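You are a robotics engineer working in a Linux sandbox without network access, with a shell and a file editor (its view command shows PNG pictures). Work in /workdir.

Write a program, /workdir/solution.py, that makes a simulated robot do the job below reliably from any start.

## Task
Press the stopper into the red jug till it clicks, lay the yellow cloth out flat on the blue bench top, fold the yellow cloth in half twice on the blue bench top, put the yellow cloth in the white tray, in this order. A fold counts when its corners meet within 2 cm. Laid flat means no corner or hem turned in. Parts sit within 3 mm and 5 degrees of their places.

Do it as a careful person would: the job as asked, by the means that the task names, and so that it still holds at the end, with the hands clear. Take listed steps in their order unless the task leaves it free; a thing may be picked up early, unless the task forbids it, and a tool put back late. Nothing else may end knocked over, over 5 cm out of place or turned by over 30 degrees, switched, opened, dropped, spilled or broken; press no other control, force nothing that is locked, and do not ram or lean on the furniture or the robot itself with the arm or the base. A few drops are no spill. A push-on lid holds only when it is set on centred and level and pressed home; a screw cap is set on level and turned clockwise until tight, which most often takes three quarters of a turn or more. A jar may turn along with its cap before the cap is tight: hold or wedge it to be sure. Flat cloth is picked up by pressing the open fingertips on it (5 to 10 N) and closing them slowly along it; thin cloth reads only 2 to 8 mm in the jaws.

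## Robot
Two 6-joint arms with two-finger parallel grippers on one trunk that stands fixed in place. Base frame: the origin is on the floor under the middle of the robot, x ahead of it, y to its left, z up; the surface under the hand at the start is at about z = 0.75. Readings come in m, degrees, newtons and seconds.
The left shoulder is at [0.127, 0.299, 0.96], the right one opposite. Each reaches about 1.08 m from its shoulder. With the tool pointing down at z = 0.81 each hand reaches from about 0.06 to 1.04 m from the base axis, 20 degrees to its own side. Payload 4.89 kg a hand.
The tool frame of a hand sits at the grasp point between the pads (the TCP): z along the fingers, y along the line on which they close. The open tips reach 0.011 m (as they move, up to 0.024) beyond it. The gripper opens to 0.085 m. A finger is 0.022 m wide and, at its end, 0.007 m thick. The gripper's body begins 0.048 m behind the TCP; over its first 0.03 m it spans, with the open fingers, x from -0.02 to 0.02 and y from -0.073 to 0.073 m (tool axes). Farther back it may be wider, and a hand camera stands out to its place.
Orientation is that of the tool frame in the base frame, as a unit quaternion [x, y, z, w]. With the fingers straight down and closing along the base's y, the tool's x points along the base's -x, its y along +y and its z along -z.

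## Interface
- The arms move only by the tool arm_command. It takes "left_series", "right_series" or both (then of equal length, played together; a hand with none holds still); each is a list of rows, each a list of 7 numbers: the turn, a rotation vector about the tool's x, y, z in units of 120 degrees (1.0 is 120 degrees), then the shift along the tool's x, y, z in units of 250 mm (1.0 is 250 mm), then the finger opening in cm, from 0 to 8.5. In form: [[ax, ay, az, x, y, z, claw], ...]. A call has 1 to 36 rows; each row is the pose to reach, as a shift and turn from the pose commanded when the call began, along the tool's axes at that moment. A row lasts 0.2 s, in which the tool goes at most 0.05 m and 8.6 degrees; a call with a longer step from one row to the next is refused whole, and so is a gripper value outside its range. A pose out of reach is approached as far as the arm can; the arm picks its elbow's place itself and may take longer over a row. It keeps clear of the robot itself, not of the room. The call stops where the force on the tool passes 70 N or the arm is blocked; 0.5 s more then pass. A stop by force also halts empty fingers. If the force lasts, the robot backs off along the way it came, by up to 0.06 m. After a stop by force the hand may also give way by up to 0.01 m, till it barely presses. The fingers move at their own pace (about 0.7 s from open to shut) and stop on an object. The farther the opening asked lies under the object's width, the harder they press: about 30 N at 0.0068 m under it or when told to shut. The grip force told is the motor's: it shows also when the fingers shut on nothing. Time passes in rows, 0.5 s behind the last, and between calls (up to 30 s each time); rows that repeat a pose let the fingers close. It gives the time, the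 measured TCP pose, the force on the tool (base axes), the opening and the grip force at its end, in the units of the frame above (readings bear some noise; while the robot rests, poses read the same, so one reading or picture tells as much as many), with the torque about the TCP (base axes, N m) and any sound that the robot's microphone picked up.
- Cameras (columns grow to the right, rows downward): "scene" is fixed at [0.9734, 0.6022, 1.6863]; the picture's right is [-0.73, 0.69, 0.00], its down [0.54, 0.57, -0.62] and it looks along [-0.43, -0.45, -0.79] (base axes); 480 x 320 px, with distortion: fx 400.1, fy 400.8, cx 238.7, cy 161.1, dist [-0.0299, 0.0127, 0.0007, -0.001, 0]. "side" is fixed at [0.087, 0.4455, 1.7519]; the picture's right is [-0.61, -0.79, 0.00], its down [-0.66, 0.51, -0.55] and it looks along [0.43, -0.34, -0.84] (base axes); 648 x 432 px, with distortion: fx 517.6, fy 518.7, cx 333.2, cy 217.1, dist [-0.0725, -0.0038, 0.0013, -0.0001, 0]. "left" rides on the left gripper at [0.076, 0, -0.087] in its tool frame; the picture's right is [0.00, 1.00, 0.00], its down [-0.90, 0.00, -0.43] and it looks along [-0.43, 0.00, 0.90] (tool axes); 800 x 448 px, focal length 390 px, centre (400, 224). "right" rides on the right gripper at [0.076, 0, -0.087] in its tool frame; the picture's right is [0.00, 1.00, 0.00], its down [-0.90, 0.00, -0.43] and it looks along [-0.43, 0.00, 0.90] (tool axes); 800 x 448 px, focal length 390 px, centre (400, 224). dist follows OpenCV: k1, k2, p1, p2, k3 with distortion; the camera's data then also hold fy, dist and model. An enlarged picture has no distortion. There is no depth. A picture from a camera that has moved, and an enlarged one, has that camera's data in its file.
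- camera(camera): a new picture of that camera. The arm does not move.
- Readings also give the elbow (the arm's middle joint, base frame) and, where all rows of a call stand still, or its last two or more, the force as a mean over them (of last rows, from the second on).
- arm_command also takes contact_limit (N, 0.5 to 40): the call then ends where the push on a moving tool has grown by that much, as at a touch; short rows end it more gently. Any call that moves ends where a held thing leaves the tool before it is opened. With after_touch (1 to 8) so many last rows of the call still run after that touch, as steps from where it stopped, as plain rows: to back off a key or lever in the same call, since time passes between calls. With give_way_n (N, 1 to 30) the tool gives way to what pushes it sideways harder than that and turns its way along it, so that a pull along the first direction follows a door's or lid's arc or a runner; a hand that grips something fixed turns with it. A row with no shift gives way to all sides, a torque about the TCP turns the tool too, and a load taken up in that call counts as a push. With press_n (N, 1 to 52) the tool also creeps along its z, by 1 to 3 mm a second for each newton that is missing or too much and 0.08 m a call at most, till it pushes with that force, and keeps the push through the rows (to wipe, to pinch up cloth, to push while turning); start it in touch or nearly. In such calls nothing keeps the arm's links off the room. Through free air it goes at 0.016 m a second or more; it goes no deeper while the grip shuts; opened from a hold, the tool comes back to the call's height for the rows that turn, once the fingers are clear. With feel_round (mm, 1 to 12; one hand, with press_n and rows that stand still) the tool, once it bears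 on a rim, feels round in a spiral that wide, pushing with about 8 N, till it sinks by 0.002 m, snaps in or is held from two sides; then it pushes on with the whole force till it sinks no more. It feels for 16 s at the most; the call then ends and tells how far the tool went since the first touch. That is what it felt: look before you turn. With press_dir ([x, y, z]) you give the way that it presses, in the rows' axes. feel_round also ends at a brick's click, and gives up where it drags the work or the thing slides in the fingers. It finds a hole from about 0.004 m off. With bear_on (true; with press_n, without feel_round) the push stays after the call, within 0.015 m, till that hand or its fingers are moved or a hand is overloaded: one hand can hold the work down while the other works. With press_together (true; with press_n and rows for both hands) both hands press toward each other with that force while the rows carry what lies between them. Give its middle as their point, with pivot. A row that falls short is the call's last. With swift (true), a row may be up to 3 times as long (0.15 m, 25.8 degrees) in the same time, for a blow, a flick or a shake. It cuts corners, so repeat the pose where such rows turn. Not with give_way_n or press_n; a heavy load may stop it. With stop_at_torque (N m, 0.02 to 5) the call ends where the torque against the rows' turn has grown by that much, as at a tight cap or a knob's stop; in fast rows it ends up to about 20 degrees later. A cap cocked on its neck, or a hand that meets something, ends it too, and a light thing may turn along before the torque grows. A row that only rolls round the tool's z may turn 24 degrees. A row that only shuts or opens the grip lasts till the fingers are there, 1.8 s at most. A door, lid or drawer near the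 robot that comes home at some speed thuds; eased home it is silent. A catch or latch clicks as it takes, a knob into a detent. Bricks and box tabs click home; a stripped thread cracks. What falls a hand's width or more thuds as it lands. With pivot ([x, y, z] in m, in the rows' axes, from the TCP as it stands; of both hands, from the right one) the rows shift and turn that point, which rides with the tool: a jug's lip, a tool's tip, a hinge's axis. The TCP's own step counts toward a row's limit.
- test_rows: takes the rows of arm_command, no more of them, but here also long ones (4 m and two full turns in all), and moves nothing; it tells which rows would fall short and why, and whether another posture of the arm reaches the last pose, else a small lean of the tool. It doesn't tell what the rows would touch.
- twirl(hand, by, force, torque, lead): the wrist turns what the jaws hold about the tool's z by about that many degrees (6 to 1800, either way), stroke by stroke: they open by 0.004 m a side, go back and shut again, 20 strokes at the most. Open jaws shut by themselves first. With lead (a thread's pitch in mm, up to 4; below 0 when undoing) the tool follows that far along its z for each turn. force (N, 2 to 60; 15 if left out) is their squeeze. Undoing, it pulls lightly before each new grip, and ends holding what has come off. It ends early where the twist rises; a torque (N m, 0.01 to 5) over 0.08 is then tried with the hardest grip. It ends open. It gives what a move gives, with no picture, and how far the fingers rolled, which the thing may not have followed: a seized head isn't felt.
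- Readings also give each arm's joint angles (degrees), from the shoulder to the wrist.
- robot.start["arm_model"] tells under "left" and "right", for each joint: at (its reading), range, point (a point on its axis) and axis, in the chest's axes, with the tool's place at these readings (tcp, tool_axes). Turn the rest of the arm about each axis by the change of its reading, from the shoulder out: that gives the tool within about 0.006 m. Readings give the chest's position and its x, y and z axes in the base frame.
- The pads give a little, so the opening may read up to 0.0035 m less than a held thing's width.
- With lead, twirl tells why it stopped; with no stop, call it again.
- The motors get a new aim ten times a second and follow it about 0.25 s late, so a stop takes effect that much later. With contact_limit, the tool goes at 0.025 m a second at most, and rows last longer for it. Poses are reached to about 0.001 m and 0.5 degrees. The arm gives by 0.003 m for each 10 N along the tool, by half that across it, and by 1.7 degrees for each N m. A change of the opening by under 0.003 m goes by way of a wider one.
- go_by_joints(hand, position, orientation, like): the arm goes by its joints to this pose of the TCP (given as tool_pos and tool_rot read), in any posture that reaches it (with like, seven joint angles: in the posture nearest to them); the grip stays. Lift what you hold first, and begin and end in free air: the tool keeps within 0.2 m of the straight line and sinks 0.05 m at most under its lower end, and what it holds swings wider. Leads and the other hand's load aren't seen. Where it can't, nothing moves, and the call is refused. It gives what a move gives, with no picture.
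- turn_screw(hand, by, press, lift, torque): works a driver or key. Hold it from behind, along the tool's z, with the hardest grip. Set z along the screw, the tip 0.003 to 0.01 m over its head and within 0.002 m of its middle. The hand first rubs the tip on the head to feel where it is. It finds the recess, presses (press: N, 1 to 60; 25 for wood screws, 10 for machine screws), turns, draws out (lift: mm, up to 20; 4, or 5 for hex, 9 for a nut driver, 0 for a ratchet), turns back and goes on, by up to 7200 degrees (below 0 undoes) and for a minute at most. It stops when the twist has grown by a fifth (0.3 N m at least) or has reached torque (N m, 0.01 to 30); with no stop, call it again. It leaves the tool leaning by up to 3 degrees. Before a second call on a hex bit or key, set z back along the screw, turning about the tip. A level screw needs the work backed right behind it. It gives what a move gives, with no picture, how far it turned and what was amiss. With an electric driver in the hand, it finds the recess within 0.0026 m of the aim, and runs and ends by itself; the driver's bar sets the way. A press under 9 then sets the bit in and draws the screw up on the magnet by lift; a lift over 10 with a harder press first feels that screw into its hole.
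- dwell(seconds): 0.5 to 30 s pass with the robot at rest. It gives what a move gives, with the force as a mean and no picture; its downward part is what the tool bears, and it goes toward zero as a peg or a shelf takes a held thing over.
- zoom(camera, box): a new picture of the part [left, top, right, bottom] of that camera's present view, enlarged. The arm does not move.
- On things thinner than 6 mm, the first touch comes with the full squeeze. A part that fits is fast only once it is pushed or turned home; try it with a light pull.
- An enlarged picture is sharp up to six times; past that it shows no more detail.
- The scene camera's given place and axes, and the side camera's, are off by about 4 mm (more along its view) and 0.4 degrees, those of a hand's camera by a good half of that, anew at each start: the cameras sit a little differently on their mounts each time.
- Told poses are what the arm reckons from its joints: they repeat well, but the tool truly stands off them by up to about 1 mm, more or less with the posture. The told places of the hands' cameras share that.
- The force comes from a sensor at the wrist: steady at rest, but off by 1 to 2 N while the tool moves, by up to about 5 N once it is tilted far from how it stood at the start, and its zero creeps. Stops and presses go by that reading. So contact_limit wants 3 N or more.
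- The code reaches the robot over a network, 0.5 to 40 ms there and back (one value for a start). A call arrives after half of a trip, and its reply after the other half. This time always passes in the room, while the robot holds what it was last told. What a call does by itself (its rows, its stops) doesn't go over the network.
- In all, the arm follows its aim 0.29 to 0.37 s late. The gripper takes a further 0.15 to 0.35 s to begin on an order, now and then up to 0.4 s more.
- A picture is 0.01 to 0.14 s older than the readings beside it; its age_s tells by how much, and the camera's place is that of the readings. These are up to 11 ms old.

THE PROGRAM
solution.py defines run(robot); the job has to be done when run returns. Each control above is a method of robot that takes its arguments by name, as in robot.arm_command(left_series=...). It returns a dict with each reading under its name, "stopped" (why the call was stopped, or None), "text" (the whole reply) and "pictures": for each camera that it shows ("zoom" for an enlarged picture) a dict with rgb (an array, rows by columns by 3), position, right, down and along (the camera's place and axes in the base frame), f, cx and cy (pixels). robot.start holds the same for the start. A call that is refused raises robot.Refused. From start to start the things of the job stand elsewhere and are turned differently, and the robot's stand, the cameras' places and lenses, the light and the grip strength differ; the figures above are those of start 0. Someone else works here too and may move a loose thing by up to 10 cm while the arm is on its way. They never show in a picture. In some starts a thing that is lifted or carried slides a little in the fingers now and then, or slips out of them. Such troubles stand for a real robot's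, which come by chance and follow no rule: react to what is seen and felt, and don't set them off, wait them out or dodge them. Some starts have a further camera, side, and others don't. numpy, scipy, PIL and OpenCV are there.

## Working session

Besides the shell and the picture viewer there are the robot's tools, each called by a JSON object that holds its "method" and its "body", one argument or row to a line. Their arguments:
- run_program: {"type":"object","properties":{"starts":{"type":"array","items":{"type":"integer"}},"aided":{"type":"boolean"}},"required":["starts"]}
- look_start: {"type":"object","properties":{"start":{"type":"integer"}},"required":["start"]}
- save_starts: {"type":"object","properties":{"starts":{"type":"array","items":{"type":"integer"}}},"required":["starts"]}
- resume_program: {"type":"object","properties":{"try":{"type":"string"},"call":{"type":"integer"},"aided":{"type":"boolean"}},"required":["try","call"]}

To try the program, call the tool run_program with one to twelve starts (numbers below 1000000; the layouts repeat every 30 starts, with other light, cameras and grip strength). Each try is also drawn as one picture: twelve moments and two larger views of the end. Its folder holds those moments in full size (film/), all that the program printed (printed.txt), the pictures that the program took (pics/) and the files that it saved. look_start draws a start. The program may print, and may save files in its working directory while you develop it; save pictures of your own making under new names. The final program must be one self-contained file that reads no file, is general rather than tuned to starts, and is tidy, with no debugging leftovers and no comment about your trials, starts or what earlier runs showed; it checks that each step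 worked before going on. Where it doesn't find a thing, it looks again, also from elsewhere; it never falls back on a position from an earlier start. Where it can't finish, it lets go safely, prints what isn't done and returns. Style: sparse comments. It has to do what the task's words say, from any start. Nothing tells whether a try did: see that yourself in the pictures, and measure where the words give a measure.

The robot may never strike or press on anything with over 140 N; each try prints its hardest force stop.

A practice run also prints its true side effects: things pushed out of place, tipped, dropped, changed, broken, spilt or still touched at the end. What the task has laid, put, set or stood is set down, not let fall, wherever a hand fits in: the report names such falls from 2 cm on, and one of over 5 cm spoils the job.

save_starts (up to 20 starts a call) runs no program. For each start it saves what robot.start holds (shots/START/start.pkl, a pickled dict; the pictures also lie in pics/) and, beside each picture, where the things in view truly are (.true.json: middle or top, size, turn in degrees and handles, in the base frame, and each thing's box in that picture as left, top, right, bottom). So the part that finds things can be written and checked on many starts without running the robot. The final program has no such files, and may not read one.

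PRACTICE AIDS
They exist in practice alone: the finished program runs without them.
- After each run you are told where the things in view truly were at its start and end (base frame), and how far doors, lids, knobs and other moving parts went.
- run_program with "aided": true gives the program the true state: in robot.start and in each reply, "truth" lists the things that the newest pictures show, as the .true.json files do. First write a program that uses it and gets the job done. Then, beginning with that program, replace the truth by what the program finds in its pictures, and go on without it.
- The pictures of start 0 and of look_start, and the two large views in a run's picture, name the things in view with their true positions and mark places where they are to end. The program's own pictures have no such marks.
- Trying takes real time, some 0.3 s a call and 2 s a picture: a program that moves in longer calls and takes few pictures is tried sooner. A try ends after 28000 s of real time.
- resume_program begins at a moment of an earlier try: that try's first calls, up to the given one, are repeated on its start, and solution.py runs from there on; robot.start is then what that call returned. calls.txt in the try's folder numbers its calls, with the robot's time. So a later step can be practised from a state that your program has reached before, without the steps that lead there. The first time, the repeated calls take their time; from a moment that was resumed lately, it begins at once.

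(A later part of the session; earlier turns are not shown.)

```bash
cd /workdir && cat src/fold.py
```

```text
V = dict(hem=0.008, spine=0.003, f1=0.0075)
Fold = namedtuple("Fold", "jaws hang finish lean")
FIRST, SECOND = Fold(6.2, 0.165, 0.14, 35), Fold(WIDE, 0.158, 0.105, 35)
HALF = SIDE / 2


class Folding(Spreading):
    """Folds the cloth by its middle line: the halves hang together and are laid down toward the robot."""

    def __init__(self, robot):
        super().__init__(robot)
        self.spine = -AHEAD

    def brushed(self, grips, swing, middle, fold):
        """Legs that hang the held spine, brush the free hems along till they trail together, and lay it about the middle."""
        centre = np.mean([g["xy"] for g in grips.values()], 0)

        def pose(xy, z, part=1.0, lean=0):
            return {h: (at(xy + turned(g["xy"] - centre, swing * part) * 0.985, BENCH_Z + z), (g["yaw"] + swing * part, lean))
                    for h, g in grips.items()}

        end = middle - (fold.finish - 0.03) * AHEAD
        touch, top = end + (fold.finish + 0.07) * AHEAD, fold.hang + 0.06
        rise = [pose(centre + (touch - centre) * t, top, t) for t in (0, 0.33, 0.67, 1)]
        brush = [pose(touch - 0.01 * AHEAD, fold.hang - 0.015), pose(touch - 0.07 * AHEAD, fold.hang - 0.02)]
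        lay = [pose(end + 0.4 * fold.finish * AHEAD, 0.095, lean=fold.lean / 2), pose(end + 0.012 * AHEAD, 0.06, lean=fold.lean),
               dict(pose(end, 0.039, lean=fold.lean), step=0.012)]
        leave = {h: (p - down(*a).apply([0, 0, 0.06]), None, 2.5) for h, (p, a) in pose(end, 0.039, lean=fold.lean).items()}
        return rise, brush, lay, leave

    def across(self, shape, k, shift):
        """Grips at both ends of the middle line between sides k and k + 2, each shifted away from the robot; the line's bearing."""
        sides, tints = shape.sides(), shape.hem_tints()
        ends = dict(zip(HANDS, sorted([sides[k].middle, sides[k + 2].middle], key=lambda p: -p[1])))
        line, grips = unit(ends["left"] - ends["right"]), {}
        ahead = turned(line, -90)
        # The pattern's middle line lies beside the true middle, on the side of the plain hem.
        lined = np.sign(sides[max(k - 1, k + 1, key=lambda i: tints[i])].out @ ahead)
        for h, s in SIGN.items():
            edge = ends[h] + line * ((shape.nearest(ends[h]) - ends[h]) @ line)
            grips[h] = dict(edge=edge, out=s * line, xy=edge - s * 0.016 * line + shift[h] * ahead,
                            yaw=bearing(line) - 90 - 90 * s, beside=(shift[h] + 0.003 * lined) * ahead)
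        return grips, bearing(line)

    def double(self, grips, line, fold):
        shut = {h: (None, None, 0.0) for h in grips}
        for shift in ([x, y] for x in (0, -0.02) for y in (0, -0.04, 0.04)):
            middle = np.array([max(self.edge + 0.125, 0.58), self.site[1]]) + shift
            rise, brush, lay, leave = self.brushed(grips, wrap(90 - line), middle, fold)
            if self.route(self.hover(grips, fold.jaws), self.lower(grips, fold.jaws) + [shut] + rise + brush + lay + [leave]):
                break
        else:
            self.log("no fold", self.why)
            return False
        self.log("fold", middle, grips, fold, corners(self).ravel())
        if not self.pinch(grips, fold.jaws):
            return False
        self.carry(*rise, step=0.03)
        hung(self, "hang %s" % [self.gap(h) for h in HANDS])
        self.carry(*brush, step=0.02)
        self.carry(*lay, step=0.025)
        hung(self, "down")
        self.release(HANDS, 2.5)
        self.cloth, self.spine = middle, -AHEAD
        return True

    def is_neat(self, shape, length, slack):
        """Whether the outline is a clean rectangle of this length by half the cloth's side."""
        sides = sorted(shape.sides(), key=lambda s: s.length)
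        self.log("neat?", *(f"{bearing(s.out):.0f}:{s.length * 1000:.0f}/{s.ragged * 1000:.0f}/{s.missing * 1000:.0f}" for s in shape.sides()))
        report(self, "seen")
        return shape.whole and all(abs(s.length - due) < slack and s.ragged < slack and s.missing < 1.5 * slack
                                   for s, due in zip(sides, (HALF, HALF, length, length)))

    def fold_once(self, shape):
        """Returns the way to turn the strip so that the end where its lower layer sticks out lies far from the robot."""
        sides = shape.sides()
        k = min((0, 1), key=lambda k: abs(sides[k].out[0]))
        grips, line = self.across(shape, k, dict.fromkeys(HANDS, V["f1"]))
        self.log("bias", shape.bias())
        sides_true(self, "flat")
        return self.double(grips, line, FIRST) and np.sign(turned(shape.bias(), 90 - line).prod())

    def turn_strip(self, shape, sense):
        side = max(shape.sides(), key=lambda s: s.length)
        line = wrap(bearing(side.out), 180) + 90 - 20 * sense
        goal = np.array([max(self.edge + 0.2, 0.6), self.site[1]])
        if not self.slide([(shape.quad().mean(0), line), (goal, 90 + 52 * sense)], 0.12):
            return False
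        self.cloth, self.spine = goal, turned(self.spine, 72 * sense)
        return True

    def fold_again(self, shape):
        sides = shape.sides()
        k = max((0, 1), key=lambda k: sides[k].length)
        grips, line = self.across(shape, k, {h: V["spine"] if self.spine[1] * s > 0 else V["hem"] for h, s in SIGN.items()})
        return self.double(grips, line, SECOND)

    def fold_twice(self, shape, slack):
        """The outline of the folded cloth, or None if a fold came out badly."""
        sense = self.fold_once(shape)
        if not sense:
            return None
        shape = self.see_cloth()
        if not self.is_neat(shape, SIDE, slack) or not self.turn_strip(shape, sense):
            return None
        for _ in range(3):
            shape = self.see_cloth()
            if not self.is_neat(shape, SIDE, slack):
                return None
            if self.fold_again(shape):
                shape = self.see_cloth()
                return shape if self.is_neat(shape, HALF, slack) else None
        return None


class Stowing(Folding):
    """Tows the folded cloth into the tray, so that its corners lie together all the way."""

    def spine_of(self, shape):
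        return max(shape.sides(), key=lambda s: s.out @ self.spine)

    def check_tray(self):
        """Looks at the tray and at the cloth beside it; the cloth's outline."""
        for _ in range(3):
            p = self.within_reach("right", at(self.tray[0] + [-0.12, 0.1], 1.2), 0)
            self.travel({"right": (p, (0, 0, 0), WIDE), "left": self.aside("left")})
            cam = self.look("right")
            save(f"tray{self.ncall:03d}", cam)
            found = find_tray(cam, self.bench)
            self.log("tray", found, self.tray)
            if found is not None and found[3] and np.ptp(found[1]) < 0.012:
                self.tray = found
                return
            if found is not None:
                self.tray = (found[0], *self.tray[1:])

    def spin(self, shape, way, goal):
        """Slides the folded cloth under one open hand till it lies at the goal with its spine this way."""
        out, middle = self.spine_of(shape).out, shape.quad().mean(0)
        turn = wrap(bearing(way) - bearing(out))
        yaw = self.best_yaw("right", turned(out, 90), turn)
        steps = np.linspace(0, 1, int(max(abs(turn) / 5, norm(goal - middle) / 0.014)) + 2)
        if not self.rub([[{"right": (middle + (goal - middle) * t, yaw + turn * t)} for t in steps]], {"right": WIDE}):
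            return False
        self.cloth, self.spine = goal, way
        return True

    def tow(self, side, middle, way):
        grip = dict(edge=side.middle, out=side.out, xy=side.middle + 0.005 * side.out, yaw=self.best_yaw("right", side.out))
        if not self.pinch({"right": grip}, 4.5, 7):
            return False
        yaw = grip["yaw"] + wrap(bearing(way) - bearing(side.out))
        legs = [{"right": (at(grip["xy"], BENCH_Z + 0.11),)}]
        legs += [{"right": (at(middle + d * way, BENCH_Z + z), yaw)} for d, z in ((-0.06, 0.115), (0.04, 0.09), (0.068, 0.06), (0.076, 0.04))]
        self.carry(*legs, step=0.02, near="tray")
        self.release(["right"], 2.5, "tray")
        self.cloth = middle
        return True

    def stow(self, shape, slack):
        """True once the cloth is seen to lie folded inside the tray."""
        self.check_tray()
        for _ in range(6):
            middle, half, turn = self.tray[:3]
            way, side = heading(turn - 90), self.spine_of(shape)
            ahead, aside = turned(side.middle - middle, 90 - turn) + [0.198, 0]
            if abs(ahead) > 0.012 or abs(aside) > 0.02 or side.out @ way < 0.98:
                self.spin(shape, way, middle - (0.198 + (side.middle - shape.quad().mean(0)) @ side.out) * way)
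            else:
                self.tow(side, middle, way)
            shape = self.see_cloth("right")
            if not self.is_neat(shape, HALF, slack):
                return False
            if (np.abs(turned(shape.points - middle, -turn)) < half).all():
                return True
        return False


class Job(Stowing):
    def do_cloth(self, rounds=6):
        self.choose_site()
        for _ in range(rounds):
            slack = 0.02
            try:
                shape = self.fold_twice(self.lay_flat(), slack)
                if shape:
                    closeups(self, shape, "pack")
                if shape and self.stow(shape, slack):
                    closeups(self, self.see_cloth("right"), "tray", "right")
                    return
            except Unsafe as e:
                self.log("UNSAFE", e)
                self.let_go()
            self.hints, self.trailing = [], None
            self.log("REDO")
            if self.now["time"] > 480:
                break
        raise Failed("the cloth is not folded and in the tray")
```

```bash
cd /workdir && cat src/body.py src/shape.py src/dbg.py src/e2.py
```

```text
class Failed(Exception):
    pass


class Unsafe(Failed):
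    pass


class Body:
    """Motion in the base frame. A pose is (position, (yaw, pitch, roll), claw in cm)."""

    def __init__(self, robot):
        self.robot = robot
        self.now = robot.start
        self.claw = {h: 8.5 for h in HANDS}
        self.arms = {h: Arm(robot.start, h) for h in HANDS}
        self.bench = None
        self.tray = None
        self.jug = None
        self.handle = None
        self.clicked = False

    def pos(self, hand):
        return np.array(self.now[hand + "_tool_pos"], float)

    def rot(self, hand):
        return Rotation.from_quat(self.now[hand + "_tool_rot"])

    def gap(self, hand):
        return float(self.now[hand + "_finger_gap"])

    def force(self, hand):
        return np.array(self.now[hand + "_contact_force"], float)

    def joints(self, hand):
        return np.radians(self.now[hand + "_joint angles"])[self.arms[hand].keep]

    def attitude(self, hand):
        """Yaw, pitch and roll, with the yaw counted as the wrist has wound it."""
        a, q = angles(self.rot(hand)), np.degrees(self.joints(hand))
        wound = (q[0] - q[5]) * self.arms[hand].axis[0, 2]
        a[0] = wound + wrap(a[0] - wound)
        return a

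    def solve(self, hand, p, a):
        a, q = np.r_[a, 0, 0][:3], self.joints(hand)
        q[5] = q[0] - np.radians(a[0]) * self.arms[hand].axis[0, 2]
        return self.arms[hand].solve(p, down(*a), q)

    def call(self, name, **args):
        reply = getattr(self.robot, name)(**args)
        if "left_tool_pos" in reply:
            self.now = reply
        self.clicked |= "snap" in reply["text"]
        return reply

    def look(self, camera):
        return Cam(self.call("camera", camera=camera)["pictures"][camera], self.claw.get(camera))

    def zoom(self, camera, box):
        return Cam(self.call("zoom", camera=camera, box=[int(round(b)) for b in box])["pictures"]["zoom"])

    def rows(self, hand, poses):
        p0, r0 = self.pos(hand), self.rot(hand).inv()
        return [[*((r0 * down(*a)).as_rotvec(degrees=True) / 120).tolist(), *(r0.apply(p - p0) / 0.25).tolist(), float(c)]
                for p, a, c in poses]

    def play(self, tracks, **options):
        n = len(next(iter(tracks.values())))
        for i in range(0, n, 36):
            part = {h: t[i:i + 36] for h, t in tracks.items()}
            reply = self.call("arm_command", **{h + "_series": self.rows(h, t) for h, t in part.items()}, **options)
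            for h, t in part.items():
                self.claw[h] = t[-1][2]
            if reply["stopped"]:
                break
        return reply

    def plan(self, legs, step=0.042, turn=7.5):
        """Cuts legs, each {hand: pose} with None for 'as it is', into rows."""
        state = {h: (self.pos(h), self.attitude(h), self.claw[h]) for h in HANDS if any(h in leg for leg in legs)}
        tracks = {h: [] for h in state}
        for leg in legs:
            goal, n = {}, leg.get("rows", 1)
            for h, old in state.items():
                p, a, c = (o if v is None else v for o, v in zip(old, tuple(leg.get(h, ())) + (None,) * 3))
                goal[h] = (np.array(p, float), np.r_[a, 0, 0][:3].astype(float), c)
                n = max(n, norm(goal[h][0] - old[0]) / leg.get("step", step), norm(goal[h][1] - old[1]) / turn)
            n = int(np.ceil(n))
            for h, (p0, a0, c0) in state.items():
                p1, a1, c1 = goal[h]
                for t in np.arange(1, n + 1) / n:
                    tracks[h].append((p0 + (p1 - p0) * t, a0 + (a1 - a0) * t, c0 + (c1 - c0) * t if leg.get("ease") else c1))
                tracks[h] += [tracks[h][-1]] * leg.get("rest", 0)
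            state = goal
        return tracks

    def room(self, balls, near=None):
        """The least gap between these spheres and the walls or the jug."""
        p, r = balls[:, :3], balls[:, 3]
        gaps = [1.0]
        if self.bench is not None:
            gaps += [(p[:, 1] - r - self.bench[0, 1]).min() + 0.01, (self.bench[1, 0] - p[:, 0] - r).min() - 0.02]
        if self.tray is not None and near != "tray":
            middle, half, turn = self.tray[:3]
            out = np.abs(turned(p[:, :2] - middle, -turn)) - half
            out = np.where(out.max(1) > 0, norm(np.maximum(out, 0)), np.maximum(-out.max(1) - 0.006, 0))
            gaps.append((np.hypot(out, np.maximum(p[:, 2] - TRAY_RIM, 0)) - r).min() - 0.004)
        if self.jug is not None and near != "jug":
            posts = [(self.jug, 0.037, JUG_TOP - 0.07), (self.jug, 0.028, JUG_TOP - 0.025)]
            if self.handle is None:
                posts += [(self.jug, 0.065, JUG_TOP - 0.065)]
            else:
                posts += [(self.jug + d * heading(self.handle), 0.016, JUG_TOP - 0.03) for d in (0.047, -0.03)]
            for xy, radius, top in posts:
                gaps.append((np.hypot(norm(p[:, :2] - xy), np.maximum(p[:, 2] - top, 0)) - radius - r).min())
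        return min(gaps)

    def safe(self, tracks, near=None, margin=0.006):
        """Whether all rows are in reach and clear of the walls, the jug and the other arm."""
        q = {h: self.joints(h) for h in HANDS}
        balls = {h: self.arms[h].spheres(q[h], self.claw[h]) for h in HANDS}

        def gap():
            a, b = balls.values()
            between = (norm(a[:, None, :3] - b[None, :, :3]) - a[:, None, 3] - b[None, :, 3]).min()
            return min(between - 0.01, *(self.room(balls[h], near) for h in tracks))

        least = min(margin, gap() - 0.002)
        for row in zip(*tracks.values()):
            for h, (p, a, claw) in zip(tracks, row):
                q[h] = self.arms[h].solve(p, down(*a), q[h])
                if q[h] is None:
                    self.why = ("reach", h, p, a)
                    return False
                balls[h] = self.arms[h].spheres(q[h], claw)
            if gap() < least:
                self.why = ("gap", gap(), [self.room(balls[h], near) for h in tracks], row)
                return False
        return True

    def go(self, *legs, step=0.042, turn=7.5, near=None, **options):
        tracks = self.plan(legs, step, turn)
        if not self.safe(tracks, near):
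            raise Unsafe("no clear way for the arm", self.why)
        return self.play(tracks, **options)

    def move(self, hand, p=None, a=None, claw=None, rows=1, rest=0, **options):
        return self.go({hand: (p, a, claw), "rows": rows, "rest": rest}, **options)

    def within_reach(self, hand, p, a):
        """The point, drawn toward the shoulder as far as the arm needs."""
        arm, p = self.arms[hand], np.array(p, float)
        for _ in range(30):
            q = self.solve(hand, p, a)
            if q is not None and q[2] > np.radians(20):
                break
            p[:2] += 0.012 * unit(arm.point[0, :2] - p[:2])
        return p

    def route(self, goals, then=(), floor=BENCH_Z + 0.11):
        """Legs that bring the hands to their goals over whatever stands between, or None."""
        for height in (floor, JUG_TOP + 0.05, JUG_TOP + 0.11):
            for turn_late in (False, True):
                rise, cross = {}, {}
                for h, (p, a, claw) in goals.items():
                    here, now = self.pos(h), self.attitude(h)
                    a = now if a is None else a
                    if here[2] < height - 0.005 and (norm(here[:2] - p[:2]) > 0.02 or abs(now[0] - np.ravel(a)[0]) > 10):
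                        rise[h] = (self.within_reach(h, at(here, height), now),)
                        cross[h] = (self.within_reach(h, at(p, max(height, p[2])), a), None if turn_late else a, claw)
                    elif here[2] >= height - 0.005:
                        cross[h] = (self.within_reach(h, at(p, max(height, p[2])), a), None if turn_late else a, claw)
                legs = [leg for leg in (rise, cross) if leg] + [dict(goals, rest=1)]
                if self.safe(self.plan(legs + list(then))):
                    return legs
        return None

    def travel(self, goals, **options):
        legs = self.route(goals, **options)
        if legs is None:
            raise Unsafe("no clear way for the arm", self.why)
        return self.go(*legs)


SIDE = 0.335
CELL = 0.028


Side = namedtuple("Side", "start middle out length ragged missing")


class Outline:
    """The cloth's outline on the bench, counter-clockwise in steps of 2 mm."""

    STEP = 0.002

    def __init__(self, cams, middle, half, bench, res=0.001, z=BENCH_Z + 0.002):
        m = self.map = Map(cams, middle, half, res, z)
        field = m.seen & inside(m.xy, bench, -0.03)
        core = largest(opened((m.yellow > 0.3) & field, int(0.005 / res) | 1))
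        near = cv2.distanceTransform((~core).astype(np.uint8), cv2.DIST_L2, 3) * res < 0.014
        warm = (m.rgb[..., 0] - m.rgb[..., 2]) / (m.light + 8) > 0.17
        jug = opened((m.red > 0.45) & (m.yellow < 0.1), int(0.013 / res) | 1)
        warm &= ~ndimage.binary_dilation(jug, iterations=int(0.003 / res)) & inside(m.xy, bench, 0.004)
        self.mask = ndimage.binary_fill_holes(largest(opened(core | (warm & near & field), 3)))
        self.area = self.mask.sum() * res ** 2
        self.found = self.area > 0.0015
        if not self.found:
            return
        rim = max(cv2.findContours(self.mask.astype(np.uint8), cv2.RETR_EXTERNAL, cv2.CHAIN_APPROX_NONE)[0], key=len)[:, 0, ::-1]
        if cv2.contourArea(np.ascontiguousarray(rim), True) < 0:
            rim = rim[::-1]
        line = ndimage.gaussian_filter1d(m.place(rim), 1.5, axis=0, mode="wrap")
        run = np.r_[0, np.cumsum(norm(np.diff(line, axis=0)))]
        marks = np.arange(0, run[-1], self.STEP)
        self.points = np.stack([np.interp(marks, run, line[:, k]) for k in (0, 1)], 1)
        hidden = cv2.distanceTransform(np.pad(m.seen, 1).astype(np.uint8), cv2.DIST_L2, 3)[1:-1, 1:-1] * res
        self.cut = ndimage.map_coordinates(hidden, m.cell(self.points).T, order=0) < 0.004
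        self.whole = not self.cut.any()
        self.middle = m.xy[self.mask].mean(0)

    def arms(self, length):
        k = int(round(length / self.STEP))
        return np.roll(self.points, -k, 0) - self.points, np.roll(self.points, k, 0) - self.points

    def angle(self, length):
        a, b = self.arms(length)
        return np.degrees(np.arctan2(a[:, 0] * b[:, 1] - a[:, 1] * b[:, 0], (a * b).sum(1))) % 360

    def inward(self, i, length=0.024):
        a, _ = self.arms(length)
        return turned(unit(a[i]), self.angle(length)[i] / 2)

    def covers(self, xy):
        return ndimage.map_coordinates(self.mask.astype(np.uint8), self.map.cell(np.atleast_2d(xy)).T, order=0) > 0

    def stretch(self, i, first, last):
        return self.points[np.arange(i + first, i + last, 1 if last > first else -1) % len(self.points)]

    def tips(self):
        """Indices of the convex corners."""
        sharp = (self.angle(0.012) + self.angle(0.024)) / 2
        peak = (sharp == ndimage.minimum_filter1d(sharp, 17, mode="wrap")) & (sharp < 150)
        return np.flatnonzero(peak & (ndimage.maximum_filter1d(self.cut, 9, mode="wrap") == 0))

    def hems(self, i, length=0.04):
        """Lines fitted to both sides of a tip: where they meet, their directions and how rough they are."""
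        lines = []
        for sign in (1, -1):
            p = self.stretch(i, 3 * sign, int(length / self.STEP) * sign)
            _, s, axes = np.linalg.svd(p - p.mean(0), full_matrices=False)
            lines.append((p.mean(0), axes[0] * np.sign(axes[0] @ (p[-1] - p[0])), s[1] / np.sqrt(len(p))))
        (p, a, ra), (q, b, rb) = lines
        t = np.linalg.lstsq(np.c_[a, -b], q - p, rcond=0.05)[0]
        return p + t[0] * a, a, b, max(ra, rb)

    def cornerness(self, i):
        """How much a tip looks like one of the cloth's own corners, 0 to 1."""
        meet, a, b, rough = self.hems(i, 0.026)
        spread = bearing(b) - bearing(a)
        off = spread % 360 - 88
        blunt = norm(self.stretch(i, -4, 5) - meet).min()
        return float(np.exp(-(off / (16 if off > 0 else 30)) ** 2 - (max(blunt - 0.002, 0) / 0.002) ** 2 - (rough / 0.0012) ** 2))

    def grip(self, i, toward, corner=False):
        """Where to pinch by this point of the outline: across the hem that runs toward the other hand."""
        if corner or self.cornerness(i) > 0.3:
            meet, a, b, _ = self.hems(i, 0.045)
            hem, across = (a, turned(a, 90)) if a @ toward > b @ toward else (b, turned(b, -90))
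            if norm(meet - self.points[i]) > 0.005:
                meet = self.points[i]
            return dict(edge=meet, hem=hem, axis=across, xy=meet + CELL * across + 0.014 * hem)
        return dict(edge=self.points[i], axis=self.inward(i), xy=self.points[i] + 0.03 * self.inward(i))

    def nearest(self, xy):
        return self.points[norm(self.points - xy).argmin()]

    def quad(self):
        """The four corners of the rectangle that the outline comes nearest to, each side fitted by itself."""
        box = cv2.boxPoints(cv2.minAreaRect(self.points.astype(np.float32))).astype(float)
        if cv2.contourArea(box.astype(np.float32), True) < 0:
            box = box[::-1]
        ends = [norm(self.points - c).argmin() for c in box]
        lines = []
        for i, j in zip(ends, np.roll(ends, -1)):
            n = max((j - i) % len(self.points), 8)
            p = self.stretch(i, n // 8, n - n // 8)
            vx, vy, x, y = cv2.fitLine(p.astype(np.float32), cv2.DIST_L1, 0, 1e-4, 1e-3).ravel()
            lines.append((np.array([x, y]), np.array([vx, vy])))
        corners = []
        for (p, a), (q, b) in zip(lines[-1:] + lines, lines):
            corners.append(p + a * np.linalg.lstsq(np.c_[a, -b], q - p, rcond=0.05)[0][0])
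        return np.array(corners, float)

    def sides(self):
        """For each side of the quad: how far the outline strays from it, and how far it keeps from its first corner."""
        q, sides = self.quad(), []
        for a, b in zip(q, np.roll(q, -1, 0)):
            gaps = [norm(self.points - a - (b - a) * t).min() for t in np.linspace(0, 1, 21)]
            sides.append(Side(a, (a + b) / 2, turned(unit(b - a), -90), norm(b - a), max(gaps[2:-2]), gaps[0]))
        return sides

    def reach(self, xy, way):
        """How far the cloth goes on from this point."""
        run = np.arange(0, 0.4, self.STEP)
        return run[self.covers(xy + run[:, None] * way).argmin()]

    def tint(self, a, b):
        """How orange the cloth is along this line."""
        m = self.map
        r, g = (ndimage.map_coordinates(m.rgb[..., k], m.cell(np.linspace(a, b, 30)).T, order=1) for k in (0, 1))
        return np.median((r - g) / (r + 8))

    def hem_tints(self):
        """Of two opposite hems, one has a line of the check pattern along it."""
        q, tints = self.quad(), []
        for a, b in zip(q, np.roll(q, -1, 0)):
            step = turned(unit(b - a), 90) * 0.001
            tints.append(max(self.tint(a + d * step, b + d * step) for d in (3, 5, 7, 10)) - self.tint(a + 25 * step, b + 25 * step))
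        return tints

    def bias(self):
        """The diagonal along which the cloth gives more: it runs through the corner where the lined hems meet."""
        q, tints = self.quad(), self.hem_tints()
        k = max(range(4), key=lambda k: min(tints[k - 1], tints[k]) + norm(q[k] - q[k - 2]))
        return unit(q[k] - q[k - 2])

    def stripe(self, xy, axis, inward):
        """How far along the axis from this point a line of the pattern runs; None if there is none near."""
        run = np.arange(-0.022, 0.0221, 0.0005)
        tint = np.array([self.tint(xy + d * axis, xy + d * axis + 0.03 * inward) for d in run])
        tint -= np.median(tint)
        weight = np.maximum(tint - 0.4 * tint.max(), 0)
        return weight @ run / weight.sum() if tint.max() > 0.05 else None

    def tucked(self, side):
        """By how much the pattern's first inner line lies too near this side."""
        along, run, short = turned(side.out, 90), np.arange(0.016, 0.078, 0.001), []
        for t in (0.15, 0.38, 0.62, 0.85):
            foot = self.nearest(side.start + t * side.length * along)
            tint = np.array([self.tint(foot - d * side.out - 0.008 * along, foot - d * side.out + 0.008 * along) for d in run])
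            short.append(np.max(0.079 - run[tint > np.median(tint) + 0.055], initial=0))
        return sorted(short)[2]

    def sharpness(self, corner):
        return max((self.cornerness(i) for i in self.tips() if norm(self.points[i] - corner) < 0.02), default=0)

import time as _time, pickle as _pickle, json as _json
_T0 = _time.time()
def truth(reply, name):
    for x in reply.get("truth") or []:
        if x["name"] == name: return x
def save(name, cams):
    one = lambda cam: dict(rgb=cam.rgb, position=cam.pos, right=cam.R[0], down=cam.R[1], along=cam.R[2], f=cam.K[0,0], fy=cam.K[1,1], cx=cam.K[0,2], cy=cam.K[1,2], dist=cam.dist, jaws=cam.jaws)
    _pickle.dump([one(c) for c in cams] if isinstance(cams, list) else one(cams), open(name + ".pkl", "wb"))
np.set_printoptions(precision=4, suppress=True, linewidth=200)
def _log(self, *a):
    with open("log.txt", "a") as f:
        print(f"[{self.now['time']:.1f} {_time.time()-_T0:.0f}s c{self.ncall}]", *a, file=f)
Body.log = _log
Body.ncall = 0
_call = Body.call
def _call2(self, name, **args):
    r = _call(self, name, **args)
    self.ncall += 1
    extra = [l for l in r["text"].split("\n") if not l.startswith(("left_", "right_", "chest", "time", "left joints", "right joints"))]
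    with open("log.txt", "a") as f:
        if name in ("camera", "zoom"):
            print(f"      c{self.ncall} {name} {args}", file=f)
        else:
            hs = [h for h in HANDS if h + "_series" in args]
            print(f"      c{self.ncall} t{r['time']:.1f}", {k: v for k, v in args.items() if "series" not in k}, *[f"{h[0]}:{len(args[h+'_series'])} p{self.pos(h)} a{angles(self.rot(h)).round(0)} f{self.force(h)} g{self.gap(h)} {r[h+'_gripper_force']}" for h in hs], [e[:170] for e in extra] or "", file=f)
    if r.get("truth"):
        with open("truth.jsonl", "a") as f: print(_json.dumps(dict(call=self.ncall, name=name, truth=r["truth"])), file=f)
    return r
Body.call = _call2
def guarded(f):
    def run(robot):
        import traceback
        try: f(robot)
        except Exception:
            open("log.txt", "a").write(traceback.format_exc()); print("EXC")
    return run
def resumed(robot, layout):
    st = _pickle.load(open(f"/workdir/shots/{layout}/start.pkl", "rb"))
    class R:
        start = st
        Refused = robot.Refused
        def __getattr__(self, k): return getattr(robot, k)
    b = Job(R())
    b.now = robot.start
    b.claw = {h: min(round(b.gap(h) * 100, 1), 8.5) if b.gap(h) > 0.01 else 0.0 for h in HANDS}
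    return b

def corners(b):
    t = truth(b.now, "yellow cloth")
    return np.array(t["own_corners"]) if t else np.zeros((4, 3))
def _snap(b, name, half=0.2):
    p = (b.pos("left") + b.pos("right")) / 2 - 0.07 * UP if norm(b.pos("left") - b.pos("right")) < 0.4 else min((b.pos(h) for h in HANDS), key=lambda p: p[2]) - 0.05 * UP
    cam = Cam(b.robot.start["pictures"]["scene"]); u, v = cam.project(p); r = cam.K[0, 0] * half / norm(p - cam.pos)
    box = [max(u - r, 0), max(v - r * .8, 0), min(u + r, cam.w), min(v + r * .8, cam.h)]
    if box[2] - box[0] > 20 and box[3] - box[1] > 20: save(f"zoom{b.ncall:03d}{name}", b.zoom("scene", box))
    b.log(name, "spread", spread_mm(b), corners(b).ravel(), [b.pos(h) for h in HANDS], [b.gap(h) for h in HANDS])
Body.snap = _snap
def setup(robot, layout, jug):
    b = resumed(robot, layout)
    T = {}
    import glob
    for f in glob.glob(f'/workdir/shots/{layout}/pics/*.true.json'):
        for t in _json.load(open(f))['things']: T[t['name']] = t
    c = np.array(T['blue bench top']['top'][:2]); b.bench = np.array([c - [.345, .605], c + [.345, .605]])
    b.tray = (c + [-.13, -.32], np.array([.115, .115]), 0.0, True); b.jug = np.array(jug); b.stoppered = True
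    b.choose_site(); b.cloth = b.site
    return b

def spread_mm(b):
    C = corners(b); return round(1000 * norm(C[:, None] - C[None]).max())

def report(b, name, way=None):
    C = corners(b); way = b.spine if way is None else way
    D = C[:, :2] - C[:, :2].mean(0)
    b.log("REP", name, "spread", spread_mm(b), " ".join(f"({-d @ way * 1000:+.0f},{d @ turned(way, 90) * 1000:+.0f},z{(c[2] - .75) * 1000:.0f})" for d, c in zip(D, C)))

def hung(b, name):
    b.look("scene"); C = corners(b); L, R = b.pos("left"), b.pos("right"); u = unit((L - R)[:2]); m = (L + R) / 2
    b.log("REP", name, " ".join(f"({(c - m)[:2] @ turned(u, -90) * 1000:+.0f},{(c - m)[:2] @ u * 1000:+.0f},z{(c[2] - m[2]) * 1000:.0f})" for c in C), f"w{norm(L - R) * 1000:.0f}", b.force("left").round(1))

def sides_true(b, name):
    C = corners(b); b.log("REP", name, (1000 * norm(C - np.roll(C, -1, 0))).round(), (1000 * C[:, 2] - 750).round(), truth(b.now, "yellow cloth")["lies_open"])

def corner_zooms(b, name, ks=range(4)):
    cam = b.look("left"); C = corners(b); sides_true(b, name)
    for k in ks:
        u, v = cam.project(C[k] + 0.02 * unit(C.mean(0) - C[k])); u, v = np.clip(u, 45, 755), np.clip(v, 36, 412)
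        save(f"zoom{b.ncall:03d}{name}c{k}", b.zoom("left", [u - 45, v - 36, u + 45, v + 36]))

def closeups(b, shape, name, hand="left"):
    try:
        b.travel({hand: (at(shape.middle + [-0.02, 0], BENCH_Z + 0.2), 0, 8.5)})
        save(f"close{b.ncall + 1:03d}{name}", b.look(hand)); report(b, name)
    except Unsafe: pass

@guarded
def run(robot):
    b = Job(robot)
    b.overview()
    b.log("bench", b.bench, b.tray)
    b.stopper_jug()
    b.log("STOPPERED")
    b.park_jug()
    b.log("PARKED")
    try:
        b.do_cloth()
        b.log("STOWED")
    except Failed as e:
        b.log("FAILED", e)
    b.return_jug()
    b.log("DONE")
```

```bash
cd /workdir && cat src/see.py src/jug.py; cat src/e8.py; cat exp.py; cat sum.sh rep.sh f2.py
```

```text
BENCH_Z = 0.75
BENCH_DEPTH = 0.67
MOUTH_Z = BENCH_Z + 0.167
JUG_TOP = BENCH_Z + 0.2
STOPPER_R = 0.024
STOPPER_H = 0.041
TRAY_RIM = BENCH_Z + 0.032


class Map:
    """A picture seen from straight above on a level plane: rows run along x, columns along y."""

    def __init__(self, cams, middle, half, res, z=BENCH_Z):
        half = np.broadcast_to(half, 2)
        self.res, self.z = res, z
        self.origin = np.asarray(middle[:2], float) - half
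        self.xy = self.place(np.moveaxis(np.indices(np.round(2 * half / res).astype(int) + 1), 0, -1))
        pts = np.dstack([self.xy, np.full(self.xy.shape[:2], z)])
        self.seen = np.zeros(pts.shape[:2], bool)
        self.rgb = np.zeros(pts.shape, np.float32)
        cams = cams if isinstance(cams, list) else [cams]
        for cam in cams:
            u, v = np.moveaxis(cam.project(pts).astype(np.float32), -1, 0)
            smooth = cv2.GaussianBlur(cam.rgb.astype(np.float32), (0, 0), 0.7)
            self.rgb[~self.seen] = cv2.remap(smooth, u, v, cv2.INTER_LINEAR, borderMode=cv2.BORDER_REPLICATE)[~self.seen]
            self.seen |= cam.shows(u, v) & ((pts - cam.pos) @ cam.R[2] > 0.02)
        r, g, b = np.moveaxis(self.rgb, -1, 0)
        self.light = self.rgb.max(-1)
        top = self.light + 8
        self.blue = blueness(self.rgb) / cams[0].bench_blue
        self.red = (r - np.maximum(g, b)) / top
        self.yellow = (np.minimum(r, 1.25 * g) - np.maximum(b, 1.6 * (g - r))) / top * (g < 1.25 * r)

    def place(self, cell):
        return self.origin + np.asarray(cell) * self.res

    def cell(self, xy):
        return (np.asarray(xy)[..., :2] - self.origin) / self.res

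    def ring(self, values, inner, outer):
        n = int(np.ceil(outer / self.res)) + 1
        r = np.hypot(*np.mgrid[-n:n + 1, -n:n + 1])
        kernel = np.clip(outer / self.res - r + 0.5, 0, 1) * np.clip(r - inner / self.res + 0.5, 0, 1)
        kernel = (kernel / kernel.sum()).astype(np.float32)
        weight = cv2.filter2D(self.seen.astype(np.float32), -1, kernel, borderType=cv2.BORDER_CONSTANT)
        total = cv2.filter2D((values * self.seen).astype(np.float32), -1, kernel, borderType=cv2.BORDER_CONSTANT)
        return np.where(weight > 0.8, total / np.maximum(weight, 0.1), np.nan)

    def peak(self, score):
        score = np.nan_to_num(score, nan=-9)
        cell = np.unravel_index(score.argmax(), score.shape)
        return self.place(cell), float(score[cell])


def largest(mask):
    labels, n = ndimage.label(mask)
    return labels == 1 + np.bincount(labels.ravel())[1:].argmax() if n else mask


def opened(mask, cells):
    kernel = cv2.getStructuringElement(cv2.MORPH_ELLIPSE, (cells, cells))
    return cv2.morphologyEx(mask.astype(np.uint8), cv2.MORPH_OPEN, kernel) > 0


def inside(xy, box, margin=0.0):
    return ((xy >= box[0] + margin) & (xy <= box[1] - margin)).all(-1)


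def find_bench(cams):
    """The lower and upper corner of the blue top, as far as it is seen."""
    maps = [Map(c, (0.75, 0), (0.65, 0.95), 0.005) for c in cams]
    seen = np.any([m.seen for m in maps], 0)
    blue = largest(opened(np.any([m.seen & (m.blue > 0.62) & (m.light > 25) for m in maps], 0), 3))
    if blue.sum() < 4000:
        return None
    span = [slice(None), slice(None)]
    for axis in (0, 1, 0, 1):
        cut = tuple(slice(None) if a == axis else span[a] for a in (0, 1))
        count = blue[cut].sum(1 - axis)
        run = np.flatnonzero(largest((count > 0.12 * seen[cut].sum(1 - axis)) & (count > 6)))
        span[axis] = slice(run[0], run[-1] + 1)
    return maps[0].place([[s.start for s in span], [s.stop - 1 for s in span]])


def find_tray(cam, bench):
    """Middle, half size and turn of the tray's rim, and whether all of it is in view."""
    m = Map(cam, bench.mean(0), (bench[1] - bench[0]) / 2 + 0.03, 0.002, TRAY_RIM)
    pale = (m.light - m.rgb.min(-1) < 0.36 * m.light) & (m.blue < 0.55) & m.seen
    if not pale.any():
        return None
    pale &= m.light > 0.4 * np.percentile(m.light[m.seen], 98)
    pale &= inside(cam.pos[:2] + (m.xy - cam.pos[:2]) * (cam.pos[2] - BENCH_Z) / (cam.pos[2] - TRAY_RIM), bench, 0.012)
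    pale = largest(opened(ndimage.binary_fill_holes(pale), 7))
    if pale.sum() * m.res ** 2 < 0.015:
        return None
    middle, size, turn = cv2.minAreaRect(np.argwhere(pale).astype(np.float32))
    if abs(wrap(turn, 180)) > 45:
        size = size[::-1]
    whole = m.seen[ndimage.binary_dilation(pale, iterations=4)].all()
    return m.place(middle), np.array(size) * m.res / 2, wrap(turn, 90), whole


def find_red(cam, bench):
    m = Map(cam, bench.mean(0), (bench[1] - bench[0]) / 2 + 0.08, 0.004, BENCH_Z + 0.13)
    red = largest(opened((m.red > 0.3) & (m.yellow < 0.2) & m.seen, 2))
    return (m.xy[red].mean(0), red.sum() * m.res ** 2) if red.sum() * m.res ** 2 > 0.0007 else None


def find_mouth(cam, near, reach=0.13):
    score = 0
    for half, res in ((reach + 0.03, 0.001), (0.028, 0.00025)):
        m = Map(cam, near, half, res, MOUTH_Z)
        red = np.clip(m.red, 0, 0.5) / 0.5
        if res > 0.0005:
            near, score = m.peak(m.ring(red, 0.016, 0.024) - m.ring(red, 0, 0.014))
        else:
            near, _ = m.peak(m.ring(red, 0.0152, 0.0172) - m.ring(red, 0.0128, 0.0148))
    return near if score > 0.5 else None


def find_knob(cam, near, reach=0.13):
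    """The stopper in the jug: a dark, colourless ring with red beside it."""
    score = 0
    for half, res in ((reach + 0.04, 0.002), (0.04, 0.0005)):
        m = Map(cam, near, half, res, JUG_TOP - 0.007)
        colour = np.clip((m.light - m.rgb.min(-1) - 0.12 * m.light - 3) / 14, 0, 1)
        if res > 0.001:
            red = np.minimum(m.ring((m.red > 0.3) & (m.yellow < 0.2), STOPPER_R, STOPPER_R + 0.014) / 0.08, 1)
            near, score = m.peak(red * (m.ring(colour, STOPPER_R + 0.002, STOPPER_R + 0.008) - m.ring(colour, 0, STOPPER_R - 0.002)))
        else:
            near, _ = m.peak(m.ring(colour, STOPPER_R, STOPPER_R + 0.003) - m.ring(colour, STOPPER_R - 0.003, STOPPER_R))
    return near, score


def find_stopper(cam, near, reach, bench):
    """Where a colourless disc of the stopper's size stands out, and how clearly."""
    score = 0
    for half, res in ((np.asarray(reach) + 0.04, 0.002), (0.04, 0.0005)):
        m = Map(cam, near, half, res, BENCH_Z + 0.034)
        level = np.median(np.r_[m.blue[m.seen & (m.blue > 0.35)], 0.8])
        colour = np.maximum(m.blue / level, np.maximum(m.red, m.yellow) / 0.3)
        colour = np.clip((colour - 0.4) / 0.4, 0, 1) * np.clip(m.light / 45, 0, 1)
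        if res > 0.001:
            contrast = m.ring(colour, STOPPER_R + 0.005, STOPPER_R + 0.013) - m.ring(colour, 0, STOPPER_R - 0.002)
            near, score = m.peak(np.where(inside(m.xy, bench), contrast, -1))
        else:
            near, _ = m.peak(m.ring(colour, STOPPER_R, STOPPER_R + 0.003) - m.ring(colour, STOPPER_R - 0.003, STOPPER_R))
    return near, score


def find_handle(cams, axis):
    """The bearing of the jug's handle, from views on opposite sides."""
    turns = np.arange(0, 360, 2.0)
    total = np.zeros(len(turns))
    for radius, z, weight in ((0.036, 0.175, 1), (0.042, 0.172, 1), (0.05, 0.168, 2), (0.056, 0.162, 2)):
        maps = [Map(c, axis, 0.07, 0.001, BENCH_Z + z) for c in cams]
        red = np.min([np.clip(m.red / 0.4, 0, 1) for m in maps], 0)
        line = ndimage.map_coordinates(red, maps[0].cell(axis + radius * heading(turns).T).T, order=1)
        total += weight * line + (np.roll(line, len(turns) // 2) * 0.5 if weight == 1 else 0)
    return float(turns[ndimage.gaussian_filter1d(total, 5, mode="wrap").argmax()])


class Bench(Body):
    """Finds the things on the bench."""

    def __init__(self, robot):
        super().__init__(robot)
        self.views = []
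        self.lens_error = np.zeros(2)

    def aside(self, hand):
        y = 0.5 if hand == "left" else max(self.bench[0, 1] + 0.15, -0.48)
        return np.array([0.46, y, JUG_TOP + 0.11]), (0, 0, 0), 8.5

    def survey(self, ahead=0.64, left=0.0):
        goals = {"left": (np.array([ahead, 0.27 + left, 1.2]), (0, -22), None),
                 "right": (np.array([ahead, -0.14 + min(left, 0) / 2, 1.2]), (0, -22), 8.5)}
        self.travel({h: (self.within_reach(h, p, a), a, c) for h, (p, a, c) in goals.items()})
        self.views = [self.look(h) for h in HANDS]
        return self.views

    def search(self, find, what):
        """Looks from one place after another till find makes something of the pictures."""
        for place in (None, (0.64, 0), (0.52, 0.13), (0.76, 0.1), (0.52, -0.12), (0.76, -0.1)):
            try:
                views = self.views if place is None else self.survey(*place)
            except Unsafe:
                continue
            for cam in views:
                found = find(cam)
                if found is not None:
                    return found
        raise Failed(f"the {what} was not found")

    def overview(self):
        first = [Cam(self.robot.start["pictures"][h], 8.5) for h in HANDS]
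        self.bench = self.search(lambda cam: find_bench(first + self.views), "blue bench top")
        self.bench[1, 0] = max(self.bench[1, 0], self.bench[0, 0] + BENCH_DEPTH)

        def tray(cam):
            found = find_tray(cam, self.bench)
            return found if found is not None and found[1].min() > 0.08 else None

        self.tray = self.search(tray, "white tray")


class JugWork(Bench):
    HAND = "left"

    def __init__(self, robot):
        super().__init__(robot)
        self.stoppered = False
        self.home = None

    def free_yaw(self, xy, z, claw, prefer=0.0):
        """The yaw nearest to the preferred one that leaves the most room at this place."""
        arm, options = self.arms[self.HAND], []
        for yaw in np.arange(-135, 136, 15.0):
            q = self.solve(self.HAND, at(xy, z), yaw)
            if q is not None:
                options.append((min(self.room(arm.spheres(q, claw)), 0.035) - 0.00005 * abs(yaw - prefer), yaw))
        if not options:
            raise Failed("the stopper is out of reach")
        return max(options)[1]

    def seen_at(self, xy):
        return xy - turned(self.lens_error, self.attitude(self.HAND)[0])

    def neck_from(self, xy, yaw):
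        """Looks down on the jug: the picture and the neck's place in it. Notes whether the stopper sits there."""
        self.travel({self.HAND: (at(xy, JUG_TOP + 0.08), yaw, 8.5), "right": self.aside("right")})
        cam = self.look(self.HAND)
        mouth = find_mouth(cam, xy)
        knob, score = find_knob(cam, xy)
        self.stoppered = mouth is None and score > 0.55
        self.log("neck", mouth, knob, score)
        return cam, knob if self.stoppered else mouth

    def locate_jug(self):
        """Looks at the neck from two opposite sides, which also tells how the camera sits."""
        def red(cam):
            return max(filter(None, (find_red(c, self.bench) for c in self.views)), key=lambda f: f[1], default=None)

        for _ in range(4):
            guess = self.search(red, "red jug")[0]
            self.views, self.jug, self.handle = [], guess, None
            first, neck = self.neck_from(guess, -90)
            if neck is not None and norm(neck - guess) > 0.035:
                first, neck = self.neck_from(neck, -90)
            if neck is None:
                continue
            second, again = self.neck_from(2 * neck - self.pos(self.HAND)[:2], 90)
            if again is not None and norm(again - neck) < 0.016:
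                self.jug = (neck + again) / 2
                self.lens_error = turned((again - neck) / 2, -90)
                self.handle = find_handle([first, second], self.jug)
                return
        raise Failed("the jug's mouth was not found")

    def check_jug(self):
        """Ends above the jug, lined up with its handle, and sure of where it stands."""
        for _ in range(3):
            if self.handle is not None:
                neck = self.neck_from(self.jug, wrap(self.handle, 180))[1]
                if neck is not None and norm(self.seen_at(neck) - self.jug) < 0.008:
                    self.jug = self.seen_at(neck)
                    return
            self.views = []
            self.locate_jug()
        raise Failed("the jug was not found again")

    def stopper_in_view(self, cam):
        xy, score = find_stopper(cam, self.bench.mean(0), (self.bench[1] - self.bench[0]) / 2, self.bench)
        return xy if score > 0.82 and (self.jug is None or norm(xy - self.jug) > 0.05) else None

    def take_stopper(self, xy):
        hand, grip_z = self.HAND, BENCH_Z + STOPPER_H + 0.001
        for _ in range(6):
            if xy is None:
                self.views = []
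                xy = self.search(self.stopper_in_view, "stopper")
            yaw = self.free_yaw(xy, grip_z, 7.5, self.attitude(hand)[0])
            self.travel({hand: (at(xy, BENCH_Z + 0.12), yaw, 7.5)})
            found, score = find_stopper(self.look(hand), xy, 0.12, self.bench)
            if score < 0.8:
                xy = None
                continue
            moved, xy = norm(found - xy) > 0.02, self.seen_at(found)
            if moved:
                continue
            self.go({hand: (at(xy, grip_z + 0.04),)}, {hand: (at(xy, grip_z),), "step": 0.014})
            self.move(hand, claw=3.8)
            if abs(self.gap(hand) - 2 * STOPPER_R) < 0.005:
                return
            self.go({hand: (None, None, 7.5)}, {hand: (at(xy, BENCH_Z + 0.12),)})
        raise Failed("the stopper could not be picked up")

    def set_stopper(self):
        """Sets the held stopper into the mouth; False if it was lost on the way."""
        hand = self.HAND
        seat = self.pos(hand)[2] - BENCH_Z + MOUTH_Z - 0.004
        self.move(hand, at(self.pos(hand), seat + 0.08))
        for _ in range(5):
            if self.gap(hand) > 2 * STOPPER_R - 0.006:
                self.move(hand, at(self.jug, seat + 0.08), rest=1, near="jug")
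            if self.gap(hand) < 2 * STOPPER_R - 0.006:
                return False
            mouth = find_mouth(self.look(hand), self.jug)
            self.log("mouth", None if mouth is None else self.seen_at(mouth) - self.jug)
            if mouth is None:
                self.views = []
                self.jug, self.handle = self.search(lambda cam: find_red(cam, self.bench), "red jug")[0], None
                continue
            off, self.jug = norm(self.seen_at(mouth) - self.jug), self.seen_at(mouth)
            if off > 0.008:
                self.handle = None
            if off < 0.003:
                break
        else:
            raise Failed("the jug's mouth was not found")
        self.move(hand, at(self.jug, seat + 0.022), rest=1, near="jug")
        self.move(hand, at(self.jug, seat - 0.018), step=0.003, contact_limit=4, near="jug")
        self.log("touch", self.pos(hand)[2] - seat)
        if self.pos(hand)[2] > seat + 0.007:
            self.move(hand, rows=3, press_n=8, feel_round=4, near="jug")
        self.move(hand, claw=6.5, near="jug")
        self.move(hand, at(self.jug, JUG_TOP + 0.08), near="jug")
        return True

    def push_stopper(self):
        """Presses on the stopper with the shut fingertips; True if it has clicked home."""
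        hand = self.HAND
        self.move(hand, at(self.jug, JUG_TOP + 0.045), None, 0.0, rest=3, near="jug")
        self.move(hand, at(self.jug, JUG_TOP + 0.018), step=0.004, contact_limit=4, near="jug")
        if self.force(hand)[2] > 1 or self.now["stopped"]:
            self.move(hand, rows=5, press_n=25, near="jug")
        home = abs(self.pos(hand)[2] - JUG_TOP - 0.025) < 0.0015
        self.log("top", self.pos(hand)[2], self.clicked)
        self.move(hand, at(self.jug, JUG_TOP + 0.08), near="jug")
        return self.clicked or home

    def stopper_jug(self):
        xy = self.search(self.stopper_in_view, "stopper")
        self.locate_jug()
        for _ in range(5):
            if not self.stoppered:
                self.take_stopper(xy)
                xy, self.clicked = None, False
                self.set_stopper()
            self.check_jug()
            if self.stoppered and self.push_stopper():
                return
        raise Failed("the stopper did not click home")

    def shift_jug(self, goal, handle=None):
        """Carries the jug just above the bench, along its front edge, till it is seen to stand at the goal."""
        hand, grip_z = self.HAND, BENCH_Z + 0.175
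        for _ in range(5):
            self.check_jug()
            self.home = self.home or (self.jug, self.handle)
            turn = 0 if handle is None else wrap(handle - self.handle)
            if norm(self.jug - goal) < 0.015 and abs(turn) < 12:
                return
            lane = np.array([self.bench[0, 0] + 0.085, min(self.jug[1], goal[1])])
            lane[0] = min(lane[0], max(self.jug[0], goal[0]))
            way = [lane, goal] if abs(self.jug[1] - goal[1]) > 0.05 else [goal]
            yaw = self.attitude(hand)[0] + turn
            self.move(hand, at(self.jug, grip_z), None, 8.5, step=0.025, near="jug", rest=1)
            self.move(hand, claw=3.0, near="jug")
            self.go({hand: (at(self.jug, grip_z + 0.006),)}, *({hand: (at(xy, grip_z + 0.006), yaw)} for xy in way), step=0.024, near="jug")
            held = not self.now["stopped"] and self.gap(hand) > 0.04
            if held:
                self.move(hand, at(goal, grip_z - 0.004), step=0.003, contact_limit=4, near="jug")
            self.log("jug down", held, self.pos(hand)[2] - grip_z)
            self.jug, self.handle = self.pos(hand)[:2], self.handle + turn if held else None
            self.go({hand: (None, None, 8.5)}, {hand: (at(self.jug, JUG_TOP + 0.08),)}, near="jug")
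        raise Failed("the jug could not be moved")

    def park_jug(self):
        self.shift_jug(np.array([self.bench[0, 0] + 0.065, self.bench[1, 1] - 0.07]))

    def return_jug(self):
        if self.home:
            self.shift_jug(*self.home)

exec(open("/workdir/exp.py").read())
@guarded
def run(robot):
    b = setup(robot, 9, (0.396, 0.518))
    b.cloth = np.array([0.6, 0.035])
    b.log("REP", V, FIRST, SECOND)
    shape = b.see_cloth()
    sense = b.fold_once(shape)
    shape = b.see_cloth(); b.is_neat(shape, SIDE, 0.02)
    if V.get("only"): return
    b.turn_strip(shape, sense)
    shape = b.see_cloth(); b.is_neat(shape, SIDE, 0.02)
    b.fold_again(shape)
    shape = b.see_cloth(); b.is_neat(shape, HALF, 0.02)
    corner_zooms(b, "pack", [0])
    if V.get("stow"): b.log("REP stowed", b.stow(shape, 0.02))
def pat(b, k, inset, press, j0=0.0, j1=None):
    C = corners(b); mid = C.mean(0)[:2]; out = unit(C[k][:2] - mid); s = C[k][:2] - inset * out
    b.travel({"left": (at(s, TOUCH_Z + 0.05), b.best_yaw("left", out), j0)})
    b.go({"left": (at(s, touch_z(j0) + 0.004),)}, step=0.012)
    b.go({"rows": 4, "left": ()}, press_n=press)
    if j1: b.go({"rows": 4, "ease": True, "left": (None, None, j1)}, press_n=press)
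    b.go({"left": (b.pos("left") + 0.05 * UP,)}, step=0.02)
def experiment(b):
    pat(b, 0, 0.025, 6); pat(b, 3, 0.035, 6)
    peek(b, "pat", (0, 3))
    pat(b, 0, 0.035, 4, 1.0, 5.5); pat(b, 3, 0.04, 4, 1.0, 5.5)
    peek(b, "open", (0, 3))
cd /workdir; for d in runs/$1*; do echo "== $d"; grep -E '^\[[^]]*\] (REP|neat|REDO|UNSAFE|FAILED|STOW|STOPP|PARK|DONE|no fold|stopped|not there)' $d/log.txt | sed 's/np.float64//g; s/array//g; s/  */ /g; s/ [0-9]*s c/ c/' | cut -c1-170; grep -A30 Traceback $d/log.txt | tail -5 | cut -c1-300; done
cd /workdir; for d in runs/$1*; do grep -hE '^\[[^]]*\] REP' $d/log.txt | sed "s/^\[[^]]*\] REP/${d#runs/}/"; grep -A14 Traceback $d/log.txt | tail -3 | cut -c1-200; done
import sys,re
from lib import *
import glob
for d in sorted(glob.glob('runs/'+sys.argv[1]+'*')):
    T=truths(d); lines=open(d+'/log.txt').read().split('\n')
    calls={}
    for l in lines:
        m=re.match(r'\s+c(\d+) t',l)
        if m:
            P=re.findall(r'([lr]):\d+ p\[([^\]]*)\]',l); calls[int(m[1])]=({h:np.array(p.split(),float) for h,p in P},l)
    ev=[(int(m[1]),m[2]) for l in lines if (m:=re.match(r'\[\S+ \S+ c(\d+)\] (.*)',l))]
    for i,(c,t) in enumerate(ev):
        if t.startswith('fold ') and 'jaws=8.5' in t:
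            nxt=ev[i+1:]
            try:
                cp=next(c for c,t in nxt if t.startswith('pinched')); ch=next(c for c,t in nxt if t.startswith('REP hang')); cs=next(c for c,t in nxt if t.startswith('REP seen'))
            except StopIteration: continue
            C0=np.array(T[max(k for k in T if k<=c)]['own_corners'])[:,:2]
            P=calls[cp][0]; L,R=P['l'][:2],P['r'][:2]; u=unit(L-R); f=turned(u,-90)
            hemleft=(C0.mean(0)-(L+R)/2)@u>0
            H,S=(L,R) if hemleft else (R,L); out=unit(H-S)
            a=(C0-H)@f*1000; lat=(C0-H)@out*1000
            Ch=np.array(T[ch]['own_corners']); Ph=calls[max(k for k in calls if k<=ch)][0]; Hh=Ph['l' if hemleft else 'r']
            Cs=np.array(T[max(k for k in T if k<=cs)]['own_corners']); D=(Cs-Cs.mean(0))*1000
            pairs=[(0,1),(2,3)] if a[0]*a[1]<0 and a[2]*a[3]<0 and abs(a[0]-a[1])>200 and not (norm(C0[0]-C0[1])<.1) else [(0,3),(1,2)]
            print(d[5:],c,'hem','L' if hemleft else 'R','line',round(bearing(u)))
            for p in pairs:
                p=sorted(p,key=lambda k:a[k])
                print('   ',p,'strip',a[p].round(),'mid',(a[p].mean()).round(1),'lat',lat[p].round(),'hang',(1000*(Hh[2]-Ch[p,2])).round(),'dist',(1000*norm(Hh-Ch[p])).round(),'final along',D[p,0].round(),'out',(D[p,1]*(1 if hemleft else -1)).round(),'z',(Cs[p,2]*1000-750).round())
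```

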